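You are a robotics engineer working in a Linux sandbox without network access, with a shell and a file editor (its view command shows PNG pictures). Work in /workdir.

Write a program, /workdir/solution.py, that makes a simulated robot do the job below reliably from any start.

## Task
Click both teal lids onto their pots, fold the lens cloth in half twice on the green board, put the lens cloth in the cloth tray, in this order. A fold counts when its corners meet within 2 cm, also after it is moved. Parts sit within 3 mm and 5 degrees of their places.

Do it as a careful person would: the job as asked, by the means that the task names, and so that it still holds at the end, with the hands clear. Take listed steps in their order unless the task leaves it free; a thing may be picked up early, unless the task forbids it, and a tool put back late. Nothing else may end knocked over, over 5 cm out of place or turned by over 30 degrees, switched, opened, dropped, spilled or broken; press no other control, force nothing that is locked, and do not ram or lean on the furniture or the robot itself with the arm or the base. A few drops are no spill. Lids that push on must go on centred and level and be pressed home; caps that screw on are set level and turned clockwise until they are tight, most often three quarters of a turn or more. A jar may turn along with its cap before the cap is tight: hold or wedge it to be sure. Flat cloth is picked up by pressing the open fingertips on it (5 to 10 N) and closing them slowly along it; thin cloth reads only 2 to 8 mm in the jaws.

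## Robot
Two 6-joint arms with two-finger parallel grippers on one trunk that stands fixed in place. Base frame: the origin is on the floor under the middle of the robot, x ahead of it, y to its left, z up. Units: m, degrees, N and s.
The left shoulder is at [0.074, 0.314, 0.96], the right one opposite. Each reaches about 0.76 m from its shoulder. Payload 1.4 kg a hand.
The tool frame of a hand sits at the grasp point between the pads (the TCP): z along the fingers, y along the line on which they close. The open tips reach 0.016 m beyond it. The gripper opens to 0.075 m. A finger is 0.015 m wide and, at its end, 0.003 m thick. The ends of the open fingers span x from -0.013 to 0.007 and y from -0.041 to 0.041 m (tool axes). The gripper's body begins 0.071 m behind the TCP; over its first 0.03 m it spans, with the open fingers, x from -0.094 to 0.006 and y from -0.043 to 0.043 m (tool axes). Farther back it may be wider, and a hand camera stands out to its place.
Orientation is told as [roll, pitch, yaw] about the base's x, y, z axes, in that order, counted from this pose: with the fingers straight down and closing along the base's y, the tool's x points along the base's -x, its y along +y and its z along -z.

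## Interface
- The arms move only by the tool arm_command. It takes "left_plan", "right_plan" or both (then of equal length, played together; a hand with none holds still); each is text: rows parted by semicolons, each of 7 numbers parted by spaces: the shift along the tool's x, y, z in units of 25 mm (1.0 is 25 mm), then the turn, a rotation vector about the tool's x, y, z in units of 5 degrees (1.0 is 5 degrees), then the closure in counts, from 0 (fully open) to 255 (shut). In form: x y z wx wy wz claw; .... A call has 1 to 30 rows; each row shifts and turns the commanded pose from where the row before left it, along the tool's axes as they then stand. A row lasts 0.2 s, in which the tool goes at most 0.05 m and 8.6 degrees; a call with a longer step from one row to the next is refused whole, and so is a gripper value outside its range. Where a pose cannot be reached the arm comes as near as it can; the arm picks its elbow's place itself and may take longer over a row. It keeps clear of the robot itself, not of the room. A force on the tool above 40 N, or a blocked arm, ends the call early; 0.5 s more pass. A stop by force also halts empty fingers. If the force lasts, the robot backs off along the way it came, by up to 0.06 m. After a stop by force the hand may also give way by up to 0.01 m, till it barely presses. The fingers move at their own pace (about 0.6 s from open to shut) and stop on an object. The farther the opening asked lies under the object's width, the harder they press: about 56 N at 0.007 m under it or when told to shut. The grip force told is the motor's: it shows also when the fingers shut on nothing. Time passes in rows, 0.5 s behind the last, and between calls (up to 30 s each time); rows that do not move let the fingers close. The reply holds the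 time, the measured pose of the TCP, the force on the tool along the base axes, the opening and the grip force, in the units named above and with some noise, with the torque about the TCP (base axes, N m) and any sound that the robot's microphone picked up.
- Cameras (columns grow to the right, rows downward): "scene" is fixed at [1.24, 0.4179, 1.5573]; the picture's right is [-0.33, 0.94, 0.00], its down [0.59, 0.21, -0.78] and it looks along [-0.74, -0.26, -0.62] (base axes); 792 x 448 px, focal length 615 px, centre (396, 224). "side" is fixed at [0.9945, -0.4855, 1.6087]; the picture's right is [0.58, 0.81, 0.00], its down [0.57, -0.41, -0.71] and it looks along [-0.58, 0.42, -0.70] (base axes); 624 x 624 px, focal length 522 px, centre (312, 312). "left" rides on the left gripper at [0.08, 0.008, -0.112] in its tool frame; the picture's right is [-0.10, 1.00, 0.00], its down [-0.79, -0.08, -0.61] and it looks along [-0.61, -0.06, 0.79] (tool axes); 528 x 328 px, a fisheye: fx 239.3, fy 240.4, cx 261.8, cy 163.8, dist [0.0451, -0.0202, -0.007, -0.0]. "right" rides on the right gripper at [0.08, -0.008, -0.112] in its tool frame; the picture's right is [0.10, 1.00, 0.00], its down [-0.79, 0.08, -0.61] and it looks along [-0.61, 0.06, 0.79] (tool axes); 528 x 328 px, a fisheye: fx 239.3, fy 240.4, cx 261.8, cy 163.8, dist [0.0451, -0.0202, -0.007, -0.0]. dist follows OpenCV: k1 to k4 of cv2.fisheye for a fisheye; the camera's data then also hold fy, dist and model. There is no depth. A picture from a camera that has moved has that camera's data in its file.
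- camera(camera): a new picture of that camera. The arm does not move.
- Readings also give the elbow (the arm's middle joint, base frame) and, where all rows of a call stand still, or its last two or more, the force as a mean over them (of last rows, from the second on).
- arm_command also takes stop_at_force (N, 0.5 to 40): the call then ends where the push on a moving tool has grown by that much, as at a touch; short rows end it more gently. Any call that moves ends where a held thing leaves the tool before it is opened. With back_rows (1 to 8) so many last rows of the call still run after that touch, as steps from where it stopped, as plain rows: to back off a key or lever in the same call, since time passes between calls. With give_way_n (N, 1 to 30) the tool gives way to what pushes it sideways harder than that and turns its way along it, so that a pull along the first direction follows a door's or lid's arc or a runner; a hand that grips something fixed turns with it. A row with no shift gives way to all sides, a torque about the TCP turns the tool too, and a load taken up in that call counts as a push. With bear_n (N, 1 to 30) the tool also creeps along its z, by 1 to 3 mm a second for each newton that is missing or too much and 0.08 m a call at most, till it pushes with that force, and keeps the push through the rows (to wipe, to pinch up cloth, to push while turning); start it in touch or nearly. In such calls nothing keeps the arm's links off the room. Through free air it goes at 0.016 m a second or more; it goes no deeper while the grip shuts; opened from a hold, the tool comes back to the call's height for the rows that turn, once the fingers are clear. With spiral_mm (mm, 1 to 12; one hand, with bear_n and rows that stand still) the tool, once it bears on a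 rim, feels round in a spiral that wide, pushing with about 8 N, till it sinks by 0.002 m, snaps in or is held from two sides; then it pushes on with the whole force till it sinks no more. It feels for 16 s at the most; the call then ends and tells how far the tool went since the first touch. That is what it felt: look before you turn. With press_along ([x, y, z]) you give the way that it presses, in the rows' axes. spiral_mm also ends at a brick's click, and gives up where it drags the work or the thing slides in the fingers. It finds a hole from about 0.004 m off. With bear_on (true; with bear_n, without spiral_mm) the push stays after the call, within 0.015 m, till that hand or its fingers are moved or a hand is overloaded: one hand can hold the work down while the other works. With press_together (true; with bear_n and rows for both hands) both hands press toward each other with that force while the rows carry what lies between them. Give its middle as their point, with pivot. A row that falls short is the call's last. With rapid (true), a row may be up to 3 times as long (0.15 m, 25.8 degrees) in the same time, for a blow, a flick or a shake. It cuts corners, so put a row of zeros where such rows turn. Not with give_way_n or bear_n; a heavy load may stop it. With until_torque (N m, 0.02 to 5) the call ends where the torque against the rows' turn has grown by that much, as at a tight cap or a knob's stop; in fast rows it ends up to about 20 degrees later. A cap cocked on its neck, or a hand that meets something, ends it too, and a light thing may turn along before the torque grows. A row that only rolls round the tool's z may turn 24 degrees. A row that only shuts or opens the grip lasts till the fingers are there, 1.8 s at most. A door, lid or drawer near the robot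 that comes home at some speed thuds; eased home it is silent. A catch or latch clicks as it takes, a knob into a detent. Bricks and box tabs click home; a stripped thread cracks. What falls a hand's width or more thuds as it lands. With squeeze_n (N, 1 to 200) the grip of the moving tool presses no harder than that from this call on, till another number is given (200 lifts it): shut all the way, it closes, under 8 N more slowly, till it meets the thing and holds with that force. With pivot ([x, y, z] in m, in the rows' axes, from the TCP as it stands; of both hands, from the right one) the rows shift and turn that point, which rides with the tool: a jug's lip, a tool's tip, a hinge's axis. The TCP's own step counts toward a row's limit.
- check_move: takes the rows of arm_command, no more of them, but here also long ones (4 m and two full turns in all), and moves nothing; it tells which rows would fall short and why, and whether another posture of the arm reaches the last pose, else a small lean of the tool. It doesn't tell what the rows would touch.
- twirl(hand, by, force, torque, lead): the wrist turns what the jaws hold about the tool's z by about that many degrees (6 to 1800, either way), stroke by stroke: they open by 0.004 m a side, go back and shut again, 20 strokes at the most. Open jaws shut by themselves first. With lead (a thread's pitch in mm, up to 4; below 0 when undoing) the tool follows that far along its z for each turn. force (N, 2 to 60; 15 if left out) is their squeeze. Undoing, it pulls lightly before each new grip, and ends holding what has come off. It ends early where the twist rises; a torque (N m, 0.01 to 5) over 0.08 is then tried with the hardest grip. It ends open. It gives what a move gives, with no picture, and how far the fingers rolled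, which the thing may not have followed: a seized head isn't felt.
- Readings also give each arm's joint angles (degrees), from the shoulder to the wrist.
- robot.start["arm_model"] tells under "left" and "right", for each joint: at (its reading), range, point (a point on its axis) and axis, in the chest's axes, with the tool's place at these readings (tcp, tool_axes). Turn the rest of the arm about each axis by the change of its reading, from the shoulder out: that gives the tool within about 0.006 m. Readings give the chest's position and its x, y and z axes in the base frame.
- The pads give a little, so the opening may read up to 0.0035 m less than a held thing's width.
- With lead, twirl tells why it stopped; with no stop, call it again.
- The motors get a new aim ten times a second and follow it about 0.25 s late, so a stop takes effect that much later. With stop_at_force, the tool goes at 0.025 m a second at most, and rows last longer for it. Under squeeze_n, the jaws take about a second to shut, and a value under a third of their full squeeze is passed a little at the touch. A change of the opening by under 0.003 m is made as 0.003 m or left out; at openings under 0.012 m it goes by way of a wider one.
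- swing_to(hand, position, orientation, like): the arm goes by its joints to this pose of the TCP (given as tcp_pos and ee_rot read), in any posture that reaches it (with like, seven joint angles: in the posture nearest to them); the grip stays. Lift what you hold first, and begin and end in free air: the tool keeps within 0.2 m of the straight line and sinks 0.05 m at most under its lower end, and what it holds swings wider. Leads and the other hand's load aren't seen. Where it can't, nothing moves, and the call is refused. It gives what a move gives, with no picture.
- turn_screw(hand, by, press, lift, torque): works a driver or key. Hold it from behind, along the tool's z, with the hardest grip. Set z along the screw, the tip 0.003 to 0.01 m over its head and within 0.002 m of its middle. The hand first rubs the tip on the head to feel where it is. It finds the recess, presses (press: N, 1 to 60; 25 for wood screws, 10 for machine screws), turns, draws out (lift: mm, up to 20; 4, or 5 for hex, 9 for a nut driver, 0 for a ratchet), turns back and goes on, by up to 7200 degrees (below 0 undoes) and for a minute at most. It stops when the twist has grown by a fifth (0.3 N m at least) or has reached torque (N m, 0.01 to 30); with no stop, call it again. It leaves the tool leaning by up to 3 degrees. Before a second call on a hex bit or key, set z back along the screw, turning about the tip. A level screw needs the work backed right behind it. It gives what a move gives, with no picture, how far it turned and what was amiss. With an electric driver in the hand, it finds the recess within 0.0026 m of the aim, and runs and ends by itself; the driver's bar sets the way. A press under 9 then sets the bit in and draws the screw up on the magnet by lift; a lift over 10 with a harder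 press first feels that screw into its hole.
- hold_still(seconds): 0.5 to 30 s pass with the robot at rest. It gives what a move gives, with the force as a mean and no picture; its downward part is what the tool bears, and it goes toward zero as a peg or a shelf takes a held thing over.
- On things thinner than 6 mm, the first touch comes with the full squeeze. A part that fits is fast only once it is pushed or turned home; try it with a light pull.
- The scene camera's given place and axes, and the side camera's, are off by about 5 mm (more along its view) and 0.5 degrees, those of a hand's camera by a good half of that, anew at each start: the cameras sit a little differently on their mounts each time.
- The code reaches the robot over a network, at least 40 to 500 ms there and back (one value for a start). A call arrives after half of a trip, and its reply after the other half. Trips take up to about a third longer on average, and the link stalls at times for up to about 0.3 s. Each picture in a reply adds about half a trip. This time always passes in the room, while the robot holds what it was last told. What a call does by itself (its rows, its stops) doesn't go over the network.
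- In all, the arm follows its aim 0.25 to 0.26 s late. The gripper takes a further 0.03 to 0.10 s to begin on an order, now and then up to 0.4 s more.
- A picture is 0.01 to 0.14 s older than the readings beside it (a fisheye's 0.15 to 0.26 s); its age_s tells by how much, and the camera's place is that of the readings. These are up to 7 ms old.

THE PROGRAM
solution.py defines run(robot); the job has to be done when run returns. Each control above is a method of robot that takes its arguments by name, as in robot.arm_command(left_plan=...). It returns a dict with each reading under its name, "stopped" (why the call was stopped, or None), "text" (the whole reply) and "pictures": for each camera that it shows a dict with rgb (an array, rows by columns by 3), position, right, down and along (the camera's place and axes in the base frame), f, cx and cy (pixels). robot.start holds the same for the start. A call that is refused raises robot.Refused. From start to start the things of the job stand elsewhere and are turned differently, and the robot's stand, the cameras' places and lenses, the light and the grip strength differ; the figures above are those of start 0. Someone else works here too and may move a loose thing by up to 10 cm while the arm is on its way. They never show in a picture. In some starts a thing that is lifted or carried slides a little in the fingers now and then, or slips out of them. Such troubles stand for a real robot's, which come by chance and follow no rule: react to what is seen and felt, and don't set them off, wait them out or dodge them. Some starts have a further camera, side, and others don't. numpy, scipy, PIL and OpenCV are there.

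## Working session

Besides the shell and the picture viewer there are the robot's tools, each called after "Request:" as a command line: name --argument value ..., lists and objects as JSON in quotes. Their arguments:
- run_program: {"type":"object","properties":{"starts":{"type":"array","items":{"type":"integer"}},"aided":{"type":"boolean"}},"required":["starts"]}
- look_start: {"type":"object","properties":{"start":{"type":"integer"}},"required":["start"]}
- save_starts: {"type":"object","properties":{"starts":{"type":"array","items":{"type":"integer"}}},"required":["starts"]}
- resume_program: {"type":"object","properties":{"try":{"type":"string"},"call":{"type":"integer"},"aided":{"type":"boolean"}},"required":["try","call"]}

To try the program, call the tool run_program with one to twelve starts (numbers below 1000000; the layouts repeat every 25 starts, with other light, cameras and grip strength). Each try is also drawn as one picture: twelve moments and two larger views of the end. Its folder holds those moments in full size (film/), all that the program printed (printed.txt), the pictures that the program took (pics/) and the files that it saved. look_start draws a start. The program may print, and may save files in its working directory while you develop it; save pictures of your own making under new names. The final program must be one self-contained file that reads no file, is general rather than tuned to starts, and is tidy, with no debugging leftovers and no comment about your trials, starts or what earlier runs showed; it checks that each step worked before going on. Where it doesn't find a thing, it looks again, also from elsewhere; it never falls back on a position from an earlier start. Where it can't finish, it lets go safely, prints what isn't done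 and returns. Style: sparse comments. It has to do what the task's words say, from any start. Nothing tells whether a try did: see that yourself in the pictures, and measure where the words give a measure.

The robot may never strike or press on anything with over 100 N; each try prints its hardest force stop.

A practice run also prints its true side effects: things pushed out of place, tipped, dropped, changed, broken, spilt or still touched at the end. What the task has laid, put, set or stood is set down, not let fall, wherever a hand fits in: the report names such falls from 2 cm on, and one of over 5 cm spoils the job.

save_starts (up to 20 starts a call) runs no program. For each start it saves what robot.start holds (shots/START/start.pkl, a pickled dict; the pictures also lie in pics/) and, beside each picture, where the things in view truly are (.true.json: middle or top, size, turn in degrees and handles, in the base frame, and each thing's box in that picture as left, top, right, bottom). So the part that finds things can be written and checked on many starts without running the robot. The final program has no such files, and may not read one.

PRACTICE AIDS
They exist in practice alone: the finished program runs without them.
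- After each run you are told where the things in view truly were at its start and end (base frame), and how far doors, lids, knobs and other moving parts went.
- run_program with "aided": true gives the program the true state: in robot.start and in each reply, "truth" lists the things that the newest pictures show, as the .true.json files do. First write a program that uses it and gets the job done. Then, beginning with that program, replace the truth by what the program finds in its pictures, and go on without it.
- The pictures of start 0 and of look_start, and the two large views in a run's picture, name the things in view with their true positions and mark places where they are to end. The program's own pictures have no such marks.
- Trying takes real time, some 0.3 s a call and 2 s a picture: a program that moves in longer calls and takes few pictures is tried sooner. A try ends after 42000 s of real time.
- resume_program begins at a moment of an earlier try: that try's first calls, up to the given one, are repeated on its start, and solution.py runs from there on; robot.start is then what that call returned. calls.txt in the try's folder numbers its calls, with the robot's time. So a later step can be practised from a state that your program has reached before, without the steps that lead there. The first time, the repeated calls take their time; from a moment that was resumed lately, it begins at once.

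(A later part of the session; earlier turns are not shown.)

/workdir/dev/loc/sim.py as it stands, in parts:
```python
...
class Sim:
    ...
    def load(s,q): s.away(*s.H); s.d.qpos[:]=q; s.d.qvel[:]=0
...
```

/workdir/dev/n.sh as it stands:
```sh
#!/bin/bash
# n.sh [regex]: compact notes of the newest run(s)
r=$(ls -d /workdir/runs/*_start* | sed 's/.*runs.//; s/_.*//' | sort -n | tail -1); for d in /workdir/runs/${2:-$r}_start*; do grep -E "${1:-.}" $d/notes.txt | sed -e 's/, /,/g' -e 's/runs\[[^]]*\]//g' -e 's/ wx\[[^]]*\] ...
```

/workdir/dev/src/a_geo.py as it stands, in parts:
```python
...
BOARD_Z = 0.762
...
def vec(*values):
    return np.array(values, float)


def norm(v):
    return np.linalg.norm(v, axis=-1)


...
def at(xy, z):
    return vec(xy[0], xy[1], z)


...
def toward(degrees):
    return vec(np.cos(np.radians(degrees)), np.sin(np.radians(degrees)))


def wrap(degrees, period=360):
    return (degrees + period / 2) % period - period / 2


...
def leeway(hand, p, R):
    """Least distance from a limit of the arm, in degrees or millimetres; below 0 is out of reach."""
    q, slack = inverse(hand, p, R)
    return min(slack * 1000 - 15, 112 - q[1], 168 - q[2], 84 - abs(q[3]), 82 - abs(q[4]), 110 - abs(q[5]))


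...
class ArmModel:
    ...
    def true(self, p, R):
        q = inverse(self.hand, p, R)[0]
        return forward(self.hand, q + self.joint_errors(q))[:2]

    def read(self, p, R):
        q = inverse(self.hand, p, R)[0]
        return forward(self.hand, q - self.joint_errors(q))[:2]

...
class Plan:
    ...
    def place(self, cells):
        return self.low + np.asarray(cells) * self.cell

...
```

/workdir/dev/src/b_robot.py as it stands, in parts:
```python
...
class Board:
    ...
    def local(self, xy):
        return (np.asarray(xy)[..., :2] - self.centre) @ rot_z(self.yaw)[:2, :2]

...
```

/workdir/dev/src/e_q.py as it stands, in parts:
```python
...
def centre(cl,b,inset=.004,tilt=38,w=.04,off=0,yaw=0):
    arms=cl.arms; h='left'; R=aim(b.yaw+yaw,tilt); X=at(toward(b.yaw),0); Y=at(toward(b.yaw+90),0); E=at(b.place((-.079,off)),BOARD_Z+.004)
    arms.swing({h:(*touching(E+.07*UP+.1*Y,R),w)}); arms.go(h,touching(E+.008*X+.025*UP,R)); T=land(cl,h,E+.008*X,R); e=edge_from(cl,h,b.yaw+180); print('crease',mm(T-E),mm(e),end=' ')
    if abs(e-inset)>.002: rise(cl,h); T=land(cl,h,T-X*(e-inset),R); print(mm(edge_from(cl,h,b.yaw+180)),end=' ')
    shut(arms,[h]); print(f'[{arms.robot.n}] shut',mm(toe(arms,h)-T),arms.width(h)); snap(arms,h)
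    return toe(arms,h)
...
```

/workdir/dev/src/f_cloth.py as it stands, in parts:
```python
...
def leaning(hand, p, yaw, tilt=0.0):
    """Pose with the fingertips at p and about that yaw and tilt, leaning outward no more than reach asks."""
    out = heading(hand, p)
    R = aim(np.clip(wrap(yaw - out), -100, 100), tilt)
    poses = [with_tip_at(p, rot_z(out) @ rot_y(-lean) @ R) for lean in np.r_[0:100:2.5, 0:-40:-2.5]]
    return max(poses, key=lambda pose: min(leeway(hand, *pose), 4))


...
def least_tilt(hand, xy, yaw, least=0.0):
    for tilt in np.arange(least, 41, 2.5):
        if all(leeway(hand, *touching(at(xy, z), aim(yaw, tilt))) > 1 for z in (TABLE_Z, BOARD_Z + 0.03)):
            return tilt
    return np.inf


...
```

```bash
cd /workdir/dev; grep -n "^def \|^class \|    def " src/c_lids.py; sed -n '/^def find_tray/,/^def find_lid/p' src/c_lids.py | head -90; ls /workdir/shots/0/pics; python3 - <<'EOF'
import json
d=json.load(open('/workdir/shots/0/pics/000_scene.true.json'))
print(str(d)[:1500])
EOF
```

```text
11:class Tray(Board):
16:def stencil(plan, reach):
21:def mean_under(image, weights):
26:def find_tray(view):
42:def round_tops(view, z, radius, coloured):
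58:def lids_in(view, z=LOOSE_Z):
62:def pots_in(view):
66:def fit_round(view, top, axes, radius, height, spread):
77:    def pose(x):
80:    def pixels(x, points=own):
96:        def misses(x):
103:def close_up(view, near, z, lid):
113:def views(arms, hand, places):
123:def overhead(arms, hand, target, height):
145:def search(arms, hand, places, finder, what):
155:class Lids:
161:    def __init__(self, arms, board):
167:    def run(self):
183:    def reaches(self, pot, tilt, margin):
188:    def raised(self, pot, rise, tilt):
192:    def tilt_for(self, pot):
195:    def survey(self):
197:        def doubt(pair):
217:    def over(top, R):
222:    def free_aim(self, top, tilt, others):
224:        def merit(twist):
238:    def take(self, top, tilt, others):
269:    def holding(self):
272:    def in_hand(self, view):
285:    def holding_at(self, top):
289:    def put_on(self, pot, tilt):
313:    def seat(self, pot):
317:        def height(offset):
334:    def find_pot_again(self, pot):
341:    def press_home(self, forces):
352:    def press_again(self, pot):
369:    def set_down(self):
def find_tray(view):
    """The square that is grey within and wood without."""
    image, seen = BENCH.draw(view, view.smooth(), 0.76)
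    grey, offsets = np.clip(hues(image)[1], -0.35, 0.0) * seen, stencil(BENCH, 0.2)
    best, tray = 0.12, None
    for yaw in range(-45, 45, 3):
        beyond = Tray((0, 0), yaw).beyond(offsets)
        bands = [((low < beyond) & (beyond < high)) * 1.0 for low, high in ((-0.025, 0), (0, 0.02))]
        shares = [mean_under(seen, band) for band in bands]
        inner, outer = (mean_under(grey, band) / (share + 0.05) for band, share in zip(bands, shares))
        score = (inner - outer) * (np.minimum(*shares) > 0.5) * (inner > -0.15) * (BENCH.xy[..., 1] > 0.15)
        if score.max() > best:
            best, tray = score.max(), Tray(BENCH.xy.reshape(-1, 2)[score.argmax()], yaw)
    return tray


def round_tops(view, z, radius, coloured):
    """Middles of the plain round tops of that size and colour at height z, the clearest first."""
    image, seen = LEFT_SIDE.draw(view, view.smooth(), z)
    offsets = stencil(LEFT_SIDE, radius + 0.006)
    ring = np.exp(-((norm(offsets) - radius) / LEFT_SIDE.cell) ** 2)
    core = (norm(offsets) < radius - 0.005) * 1.0
    gx, gy = (cv2.Sobel(np.log(image + 6), -1, *order) / 8 * seen[..., None] for order in ((1, 0), (0, 1)))
    xx, xy, yy = ((a * b).sum(-1) for a, b in ((gx, gx), (gx, gy), (gy, gy)))
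    energy = xx + yy + 0.003
    nx, ny = unit(offsets).transpose(2, 0, 1)
    edges = mean_under((xx - yy) / energy, ring * (nx * nx - ny * ny)) + mean_under(2 * xy / energy, ring * nx * ny)
    score = (edges * 2 / np.pi - mean_under(1 - 0.003 / energy, core)) * seen * coloured(*hues(mean_under(image, core)))
    tops = (score == ndimage.maximum_filter(score, 19)) & (score > 0.34)
    return list(LEFT_SIDE.xy[tops][np.argsort(-score[tops])])


def lids_in(view, z=LOOSE_Z):
    return round_tops(view, z, LID_RADIUS, lambda a, b: a > 0.15)


def pots_in(view):
    return round_tops(view, POT_Z, POT_RADIUS, lambda a, b: (np.abs(a) < 0.17) & (b > -0.22))


def fit_round(view, top, axes, radius, height, spread):
    """Fit a short cylinder's rims to edges; returns its top's middle, its axes and the share of rim found.

    spread tells how far it may lie from the guess along its three axes (m) and about its first two (radians).
    """
    image = view.smooth(0.6)
    outward = np.c_[toward(np.arange(0, 360, 4)).T, np.zeros(90)]
    facing = outward[outward[:, :2] @ unit((axes.T @ (view.p - top))[:2]) > (0.4 if height else 1)]
    own = np.r_[radius * outward, radius * facing - height * UP]
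    ahead = own + 0.001 * np.cross(UP, np.r_[outward, facing])

    def pose(x):
        return top + axes @ (x[:3] * spread[:3]), axes @ rot_exp(np.r_[x[3:] * spread[3:], 0])

    def pixels(x, points=own):
        p, R = pose(x)
        return view.pixel(p + points @ R.T)

    x = np.zeros(5)
    for reach in (6, 4, 2.5, 2):
        guess, steps = pixels(x), np.arange(-reach, reach + 0.01, 0.25)
        normal = unit(pixels(x, ahead) - guess)[:, ::-1] * vec(-1, 1)
        lines, half = guess[:, None] + steps[:, None] * normal[:, None], 0.5 * normal[:, None]
        slope = norm(np.stack([view.sample(image[..., k], lines + half) - view.sample(image[..., k], lines - half)
                               for k in range(3)], -1))
        nearest = steps[(slope * np.exp(-0.5 * (steps / reach) ** 2)).argmax(1)]
        slope *= np.abs(steps - nearest[:, None]) < 0.8
        offset = steps[slope.argmax(1)]
        found = (np.abs(offset) < reach - 0.1) & (slope.max(1) > 3) & view.inside(guess)

        def misses(x):
            return (((pixels(x) - guess) * normal).sum(1) - offset) * found

        x = least_squares(lambda x: np.r_[reach / 4 * np.arctan(4 * misses(x) / reach), 0.7 * x], x).x
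    return (*pose(x), np.mean(found & (np.abs(misses(x)) < 0.8)))


def close_up(view, near, z, lid):
    """Top of the lid or bare pot that a hand's picture shows nearest to where it was thought to be."""
    size = (LID_RADIUS, LID_HEIGHT) if lid else (POT_RADIUS, 0)
    for xy in sorted(lids_in(view, z) if lid else pots_in(view), key=lambda xy: norm(xy - near)):
        top, _, share = fit_round(view, at(xy, z), np.eye(3), *size, vec(0.008, 0.008, 0.005, 0.01, 0.01))
        if share > 0.6 and abs(top[2] - z) < 0.016 and norm(xy - near) < 0.15:
            return top if lid else view.on_level(view.pixel(top), z)
    return None


def views(arms, hand, places):
    """Pictures from the fixed cameras with the hand out of their way, then from the hand over these places."""
    arms.park(hand)
000_left.json
000_left.png
000_left.true.json
000_right.json
000_right.png
000_right.true.json
000_scene.json
000_scene.png
000_scene.true.json
000_side.json
000_side.png
000_side.true.json
{'time_s': 0.0, 'things': [{'name': 'lens pad holder', 'centre': [0.554, 0.279, 0.774], 'size': [0.14, 0.06, 0.048], 'yaw': -89.0, 'tilt': 0, 'foot_top_z': [0.75, 0.798], 'box': [410, 310, 498, 368]}, {'name': 'teal lid', 'centre': [0.434, 0.369, 0.756], 'size': [0.052, 0.052, 0.013], 'yaw': -79.0, 'tilt': 0, 'foot_top_z': [0.75, 0.763], 'box': [505, 294, 535, 320]}, {'name': 'teal lid', 'centre': [0.454, 0.281, 0.756], 'size': [0.052, 0.052, 0.013], 'yaw': -73.0, 'tilt': 0, 'foot_top_z': [0.75, 0.763], 'box': [455, 290, 484, 315]}, {'name': 'lens cloth', 'centre': [0.469, -0.308, 0.77], 'corners': [[0.566, -0.263, 0.751], [0.36, -0.224, 0.751], [0.339, -0.34, 0.751], [0.468, -0.423, 0.751]], 'top_z': 0.808, 'own_corners': [[0.567, -0.278, 0.751], [0.519, -0.367, 0.751], [0.489, -0.356, 0.781], [0.36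, -0.224, 0.751]], 'lies_open': 0.3, 'box': [142, 200, 251, 278]}, {'name': 'green board', 'top': [0.494, -0.007, 0.762], 'size': [0.36, 0.34], 'yaw': -92.0}, {'name': 'cloth tray', 'top': [0.45, 0.581, 0.754], 'size': [0.222, 0.222], 'yaw': -89.0}, {'name': 'green board', 'centre': [0.494, -0.007, 0.756], 'size': [0.36, 0.34, 0.012], 'yaw': -92.0, 'tilt': 0, 'foot_top_z': [0.75, 0.762], 'box': [181, 209, 435, 380]}, {'name': 'cloth tray', 'centre': [0.45, 0.581, 0.76], 'size': [0.23, 0.23, 0.02], 'yaw': -89.0, 'tilt': 0, 'foot_top_z': [0.75, 0.77], 'box': [566, 278, 725, 419]}]}
```

```bash
cd /workdir/dev; sed -n 113,216p src/c_lids.py; cat > /tmp/tab.py <<'EOF'
import json,sys,numpy as np
src=''.join(open('/workdir/dev/src/'+f).read() for f in('a_geo.py','b_robot.py','c_lids.py','d_see.py','f_cloth.py'))
exec(src)
for s in range(25):
    T=json.load(open(f'/workdir/shots/{s}/pics/000_scene.true.json'))['things']
    g=lambda n:[t for t in T if t['name']==n and 'centre' in t][0]
    B=Board(g('green board')['centre'][:2],wrap(g('green board')['yaw'],90)); H=g('lens pad holder'); tr=g('cloth tray')
    pots=[vec(*H['centre'][:2])+k*0.035*toward(H['yaw']) for k in(1,-1)]
    x=max(-0.011,0.47-B.centre[0]); y=np.clip(-0.07-B.centre[1],-0.09,0.09)
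    for t in np.arange(0,1.01,.1):
        S=Board(B.place((x-.035*t,y)),B.yaw+20*t); tl=least_tilt('left',S.place((0,.08)),S.yaw-90,20)
        cam=S.place((0,.08+.135)); d=min(norm(cam-p) for p in pots)
        if tl<=27.5 or tl<=37.5 and d>.06: break
    tr_=least_tilt('right',S.place((0,-.07)),S.yaw+90,20)
    far=leaning('right',at(S.place((.14,-.08)),BOARD_Z+.01),S.yaw); far2=leaning('right',at(S.place((.14,.11)),BOARD_Z+.17),S.yaw)
    ang=lambda P:round(np.degrees(np.arccos(-P[1][2,2])))
    print(s,mm if 0 else np.round(B.centre,2),round(B.yaw),'t',round(t,1),'tl',tl,'tr',tr_,'cam',round(d*1000),'far',round(leeway('right',*far)),ang(far),round(leeway('right',*far2)),ang(far2),'pots',[np.round(B.local(p)*1000).astype(int).tolist() for p in pots],'tray',np.round(B.local(tr['centre'])*1000).astype(int).tolist(),round(wrap(tr['yaw'],90)))
EOF
python3 /tmp/tab.py
```

```text
def views(arms, hand, places):
    """Pictures from the fixed cameras with the hand out of their way, then from the hand over these places."""
    arms.park(hand)
    for name in arms.fixed:
        yield arms.look(name)
    for xy in places:
        arms.swing({hand: overhead(arms, hand, at(xy, TABLE_Z), 0.32)}, rest=2)
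        yield arms.look(hand)


def overhead(arms, hand, target, height):
    """A pose in reach from which the hand's camera sees target from as straight above as it can."""
    shift, turn = arms.models[hand].camera_mount()
    now, clear = inverse(hand, *arms.aimed(hand))[0], unit(vec(0, -0.38, 1))
    own = np.c_[vec(1, 0, 0), np.cross(clear, vec(1, 0, 0)), clear]
    for back in np.arange(0, 0.5, 0.03):
        eye = target + at(-back * toward(heading(hand, target)), height)
        along, poses = unit(target - eye), []
        for yaw in range(-180, 180, 15):
            right = unit(np.cross(at(toward(yaw), 0), along))
            R = np.c_[right, np.cross(along, right), along] @ own.T @ turn.T
            if leeway(hand, eye - R @ shift, R) > 2:
                poses.append((eye - R @ shift, R))
        for pose in sorted(poses, key=lambda pose: np.abs(inverse(hand, *pose)[0] - now).max())[:2]:
            if arms.fits(hand, pose):
                return pose
    raise Trouble("a place to be looked at is out of reach")


LEFT_PLACES = [(0.47, 0.2), (0.42, 0.35), (0.45, 0.05), (0.6, 0.25), (0.47, 0.5)]


def search(arms, hand, places, finder, what):
    for view in views(arms, hand, places):
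        found = finder(view)
        if found is not None:
            return found
    raise Trouble(what + " could not be found")


# ---------------------------------------------------------------- putting the lids on

class Lids:
    """Takes each lid with the left hand, leaning as far as its pot's distance asks, and presses it home."""

    hand = "left"
    OPEN = 0.068

    def __init__(self, arms, board):
        self.arms, self.board = arms, board
        self.set_on, self.pressed = 0, []
        self.holder = self.taken_from = None
        self.held = None  # The middle of the lid's top, and its axes, in the tool frame.

    def run(self):
        for _ in range(12):
            bare, covered, loose = self.survey()
            if len(covered) < len(self.pressed):
                self.pressed = [xy for xy in self.pressed if any(norm(xy - p) < 0.03 for p in covered)]
            if len(covered) > len(self.pressed):
                self.press_again(max(covered, key=lambda xy: sum(norm(xy - p) for p in self.pressed)))
            elif bare:
                tilt = self.tilt_for(bare[0])
                top = at(loose[0], self.board.height(loose[0]) + LID_HEIGHT)
                if self.take(top, tilt, bare + covered + loose[1:]):
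                    self.put_on(bare[0], tilt)
            else:
                return
        raise Trouble("a lid would not go onto its pot")

    def reaches(self, pot, tilt, margin):
        R = aim(heading(self.hand, pot), tilt)
        return all(leeway(self.hand, *self.over(at(pot, HOME_Z) + self.raised(pot, rise, tilt), R)) > margin
                   for rise in (0, 0.016, 0.075))

    def raised(self, pot, rise, tilt):
        """The way up from a pot; where the arm is stretched, it leads back as well."""
        return at(-0.3 * max(rise - 0.016, 0) * (tilt >= 40) * toward(heading(self.hand, pot)), rise)

    def tilt_for(self, pot):
        return next((tilt for tilt in range(20, 46, 2) if self.reaches(pot, tilt, 4 if tilt < 40 else -6)), 46)

    def survey(self):
        """The bare pots, the farthest first, the covered pots and the loose lids."""
        def doubt(pair):
            (a, lid_a), (b, lid_b) = pair
            moved = 0 if self.holder is None else norm((a + b) / 2 - self.holder)
            off = abs(norm(a - b) - POT_GAP)
            return off + moved + 0.02 * (lid_a + lid_b) + (off > 0.008) + (lid_a + lid_b > self.set_on)

        pots = None
        for view in views(self.arms, self.hand, LEFT_PLACES):
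            tops = [(xy, False) for xy in pots_in(view)] + [(xy, True) for xy in lids_in(view, HOME_Z)]
            pots = min((pair for pair in combinations(tops, 2) if doubt(pair) < 0.2), key=doubt, default=pots)
            if pots:
                bare, covered = ([xy for xy, lid in pots if lid == wanted] for wanted in (False, True))
                loose = [xy for xy in lids_in(view) if all(
                    norm(view.on_level(view.pixel(at(xy, LOOSE_Z)), HOME_Z)[:2] - p) > 0.03 for p in covered)]
                if loose or not bare:
                    self.holder = np.mean(bare + covered, 0)
                    return sorted(bare, key=lambda xy: -norm(xy - BASE[self.hand][:2])), covered, loose
        raise Trouble("a lid or its pot could not be found")

    @staticmethod
0 [ 0.49 -0.01] -2 t 0.0 tl 20.0 tr 20.0 cam 119 far 13 25 10 50 pots [[52, 253], [48, 323]] tray [-64, 586] 1
1 [ 0.52 -0.06] -2 t 0.0 tl 22.5 tr 20.0 cam 61 far 10 30 9 55 pots [[7, 259], [76, 268]] tray [-52, 506] -3
2 [0.54 0.05] 1 t 0.0 tl 25.0 tr 20.0 cam 129 far 4 38 10 65 pots [[70, 261], [1, 254]] tray [-62, 514] 17
3 [ 0.46 -0.08] -1 t 0.0 tl 20.0 tr 20.0 cam 29 far 10 23 9 48 pots [[26, 253], [36, 322]] tray [-80, 561] -3
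4 [ 0.47 -0.1 ] 6 t 0.0 tl 20.0 tr 20.0 cam 86 far 11 25 13 48 pots [[64, 343], [83, 275]] tray [-25, 558] -2
5 [ 0.45 -0.08] 5 t 0.0 tl 20.0 tr 20.0 cam 47 far 10 25 10 48 pots [[45, 264], [59, 333]] tray [12, 540] 18
6 [ 0.5  -0.12] 1 t 0.0 tl 20.0 tr 20.0 cam 57 far 10 28 4 50 pots [[45, 255], [91, 308]] tray [-43, 510] 5
7 [ 0.57 -0.14] -3 t 0.4 tl 30.0 tr 20.0 cam 68 far 12 43 7 63 pots [[11, 271], [7, 341]] tray [-63, 553] -8
8 [ 0.51 -0.09] -2 t 0.0 tl 22.5 tr 20.0 cam 40 far 14 30 12 55 pots [[26, 248], [22, 318]] tray [-55, 530] 3
9 [ 0.52 -0.13] -1 t 0.0 tl 25.0 tr 20.0 cam 40 far 12 32 13 58 pots [[19, 246], [17, 316]] tray [-55, 559] 0
10 [0.5  0.04] -3 t 0.0 tl 20.0 tr 20.0 cam 127 far 8 25 9 52 pots [[18, 248], [18, 318]] tray [-53, 503] -3
11 [ 0.5  -0.16] -3 t 0.0 tl 20.0 tr 20.0 cam 35 far 11 28 8 52 pots [[83, 331], [22, 296]] tray [-51, 518] -6
12 [ 0.51 -0.07] -7 t 0.0 tl 25.0 tr 20.0 cam 62 far 6 25 5 52 pots [[16, 268], [-7, 334]] tray [-123, 500] -2
13 [ 0.52 -0.16] -4 t 0.0 tl 27.5 tr 20.0 cam 13 far 9 30 13 58 pots [[-5, 293], [61, 317]] tray [-62, 555] 4
14 [ 0.47 -0.08] 4 t 0.0 tl 20.0 tr 20.0 cam 80 far 12 25 10 48 pots [[54, 283], [61, 353]] tray [14, 546] -3
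15 [ 0.56 -0.12] 0 t 0.1 tl 35.0 tr 20.0 cam 66 far 6 40 5 63 pots [[44, 271], [84, 329]] tray [-41, 539] -2
16 [ 0.47 -0.12] 1 t 0.0 tl 20.0 tr 20.0 cam 22 far 7 23 10 48 pots [[62, 316], [22, 258]] tray [-47, 531] 11
17 [ 0.57 -0.2 ] -6 t 0.6 tl 35.0 tr 20.0 cam 67 far 8 40 6 58 pots [[48, 351], [-20, 336]] tray [-86, 550] 4
18 [ 0.5  -0.02] -3 t 0.0 tl 20.0 tr 20.0 cam 82 far 9 25 5 50 pots [[19, 242], [12, 312]] tray [-38, 533] 3
19 [ 0.46 -0.13] -4 t 0.0 tl 20.0 tr 20.0 cam 6 far 13 23 6 48 pots [[13, 273], [14, 343]] tray [-85, 529] 10
20 [ 0.52 -0.06] -5 t 0.0 tl 27.5 tr 20.0 cam 64 far 4 28 7 55 pots [[12, 270], [5, 340]] tray [-102, 531] 6
21 [ 0.55 -0.18] -3 t 0.2 tl 32.5 tr 20.0 cam 61 far 5 35 6 58 pots [[37, 250], [26, 320]] tray [-27, 515] -2
22 [ 0.49 -0.14] 1 t 0.0 tl 20.0 tr 20.0 cam 102 far 6 25 10 50 pots [[68, 352], [92, 286]] tray [-16, 550] 4
23 [ 0.45 -0.14] 0 t 0.0 tl 20.0 tr 20.0 cam 26 far 8 23 9 48 pots [[46, 268], [48, 338]] tray [-46, 520] 1
24 [ 0.53 -0.18] 0 t 0.0 tl 27.5 tr 20.0 cam 56 far 14 32 13 55 pots [[72, 298], [16, 256]] tray [-65, 531] 7
```

```bash
cd /workdir/dev; C=220 ./n.sh . 160; cat v.py | head -40
```

```text
[6] flat area 0.99 across 319 tip[120,144] a98  c0:4 tip[123,-175] a79  c3:7 [[120,141],[-185,153],[-172,-154],[121,-168]] open 0.95 top 19
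[22] pinch l yaw -91 tilt 15.0 shift [-2,-3] off [0,1,5] w 0.0019
[22] pinch r yaw -91 tilt 15.0 shift [0,5] off [-2,1,4] w 0.0022
[26] hung span 266 265 [[-155,158],[-160,156],[151,139],[153,171]] open 0.1 top 190 l:w0.0019 r:w0.0022
[29] STOP out of reach in row 2 (row 2: the arm would meet the other arm; short by 0.013 m and 2.0 d [0.0179,0.0179]
[30] STOP out of reach in row 1 (row 1: the arm would meet the other arm; short by 0.024 m and 2.0 d [0.0451,0.0448]
[31] STOP out of reach in row 2 (row 2: the arm would meet the other arm; short by 0.022 m and 2.0 d [0.0451,0.0448]
[39] strip box[320,160] at[-10,6] yaw-0 rag3 [[-162,79,2],[-167,86,1],[148,82,1],[150,82,3]]
[51] pinch l yaw -92 tilt 35 shift [0,0] off [-13,0,4] w 0.0019
[51] pinch r yaw 88 tilt 35 shift [0,0] off [1,0,5] w 0.0032
[57] tent [[-124,85,2],[-128,94,1],[121,89,1],[120,85,4]]
[59] up [[-13,76,42],[-9,85,38],[7,74,38],[24,77,44]]
[61] hung span 131 128 [[67,79],[75,86],[84,76],[109,76]] open 0.08 top 188 l:w0.0019 r:w0.0016
[63] laid GAP 13 rel[[-8,-2],[2,1],[3,0],[4,0]] open 0.25 top 27 l:w0.0019 r:w0.0016
[71] quarter box[165,163] at[-72,1] yaw-3 rag2 GAP 9 rel[[-6,0],[3,4],[2,-1],[1,-2]] open 0.27 top 10
[75] closeup
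import os; os.environ.setdefault('MODS','a_geo b_robot c_lids d_see f_cloth')
exec(open('/workdir/dev/dl.py').read())
def pics(run):
    out=[]; f=open(f'/workdir/runs/{run}/pics.pkl','rb')
    while True:
        try: n,c,d=pickle.load(f)
        except Exception: return out
        d['rgb']=cv2.imdecode(d['rgb'],1)[...,::-1].copy(); out.append((n,c,mkview(d)))
def logs(run): return {d['n']:d for d in map(json.loads,open(f'/workdir/runs/{run}/log.jsonl'))}
def boardof(run): return Board(*pickle.load(open(f'/workdir/runs/{run}/board.pkl','rb')))
def rn(a): r,s=a.split('_'); return f'{int(r):03}_start{s}'
if __name__=='__main__':
    # v.py mode cols size RUN_START:n,n,a-b ...   mode: raw | top (cloth map from above) | crop
    mode,cols,S=sys.argv[1],int(sys.argv[2]),int(sys.argv[3]); ims=[]
    for a in sys.argv[4:]:
        run,ns=a.split(':'); run=rn(run); L=logs(run); B=boardof(run); P=pics(run); want=[]
        for t in ns.split(','):
            if '-' in t: lo,hi=map(int,t.split('-')); want+=[p for p in P if lo<=p[0]<=hi]
            else: want.append([p for p in P if p[0]<=int(t)][-1])
        for n,c,v in want:
            T=[t for t in L[n]['truth'] if t['name']=='lens cloth']; W=float(os.environ.get('W',.5))
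            if mode=='raw': im=cv2.resize(v.rgb,None,fx=S/v.width,fy=S/v.width,interpolation=cv2.INTER_AREA)
            elif mode=='top':
                m=T[0]['centre'][:2] if T else B.centre; im,px=topimg(v,m,W/2,z=.762,cell=W/S)
                try:
                    Sh=Shape([cloth_map(v,B)]); cv2.polylines(im,[px(Sh.rim)],True,(0,0,255),1)
                    for t in Sh.tips(): cv2.circle(im,tuple(px(t.place).tolist()),2,(255,255,255),-1)
                except Trouble: pass
                for j,p in enumerate(T[0]['own_corners'] if T else []): w=tuple(px(p).tolist()); cv2.circle(im,w,3,(255,0,0),1); cv2.putText(im,str(j),w,0,.45,(255,0,0),1)
            else:
                cc=np.array(T[0]['centre'])+vec(0,0,.01); u=v.pixel(cc); k=S/(W*v.focal[0]/norm(cc-v.p))
                if c in HANDS: u=v.pixel(v.tool[0]+v.tool[1]@TIP); k=S/float(os.environ.get("PX",400))
                o=vec(S/2,S*.42); im=cv2.warpAffine(v.rgb,np.c_[k*np.eye(2),o-k*u],(S,int(S*.8)),flags=cv2.INTER_CUBIC)
                for j,p in enumerate(T[0]['own_corners']): w=tuple(np.round((v.pixel(p)-u)*k+o).astype(int).tolist()); cv2.circle(im,w,3,(255,0,0),1); cv2.putText(im,str(j),w,0,.45,(255,0,0),1)
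            ims.append(label(im,f'{run[1:].replace("start","")} {n} {c}'))
    grid(ims,min(cols,len(ims)),'/workdir/dev/s1.png')
```

```bash
cd /workdir/dev; python3 v.py raw 2 520 160_8:41-57
```

```text
(no output)
```

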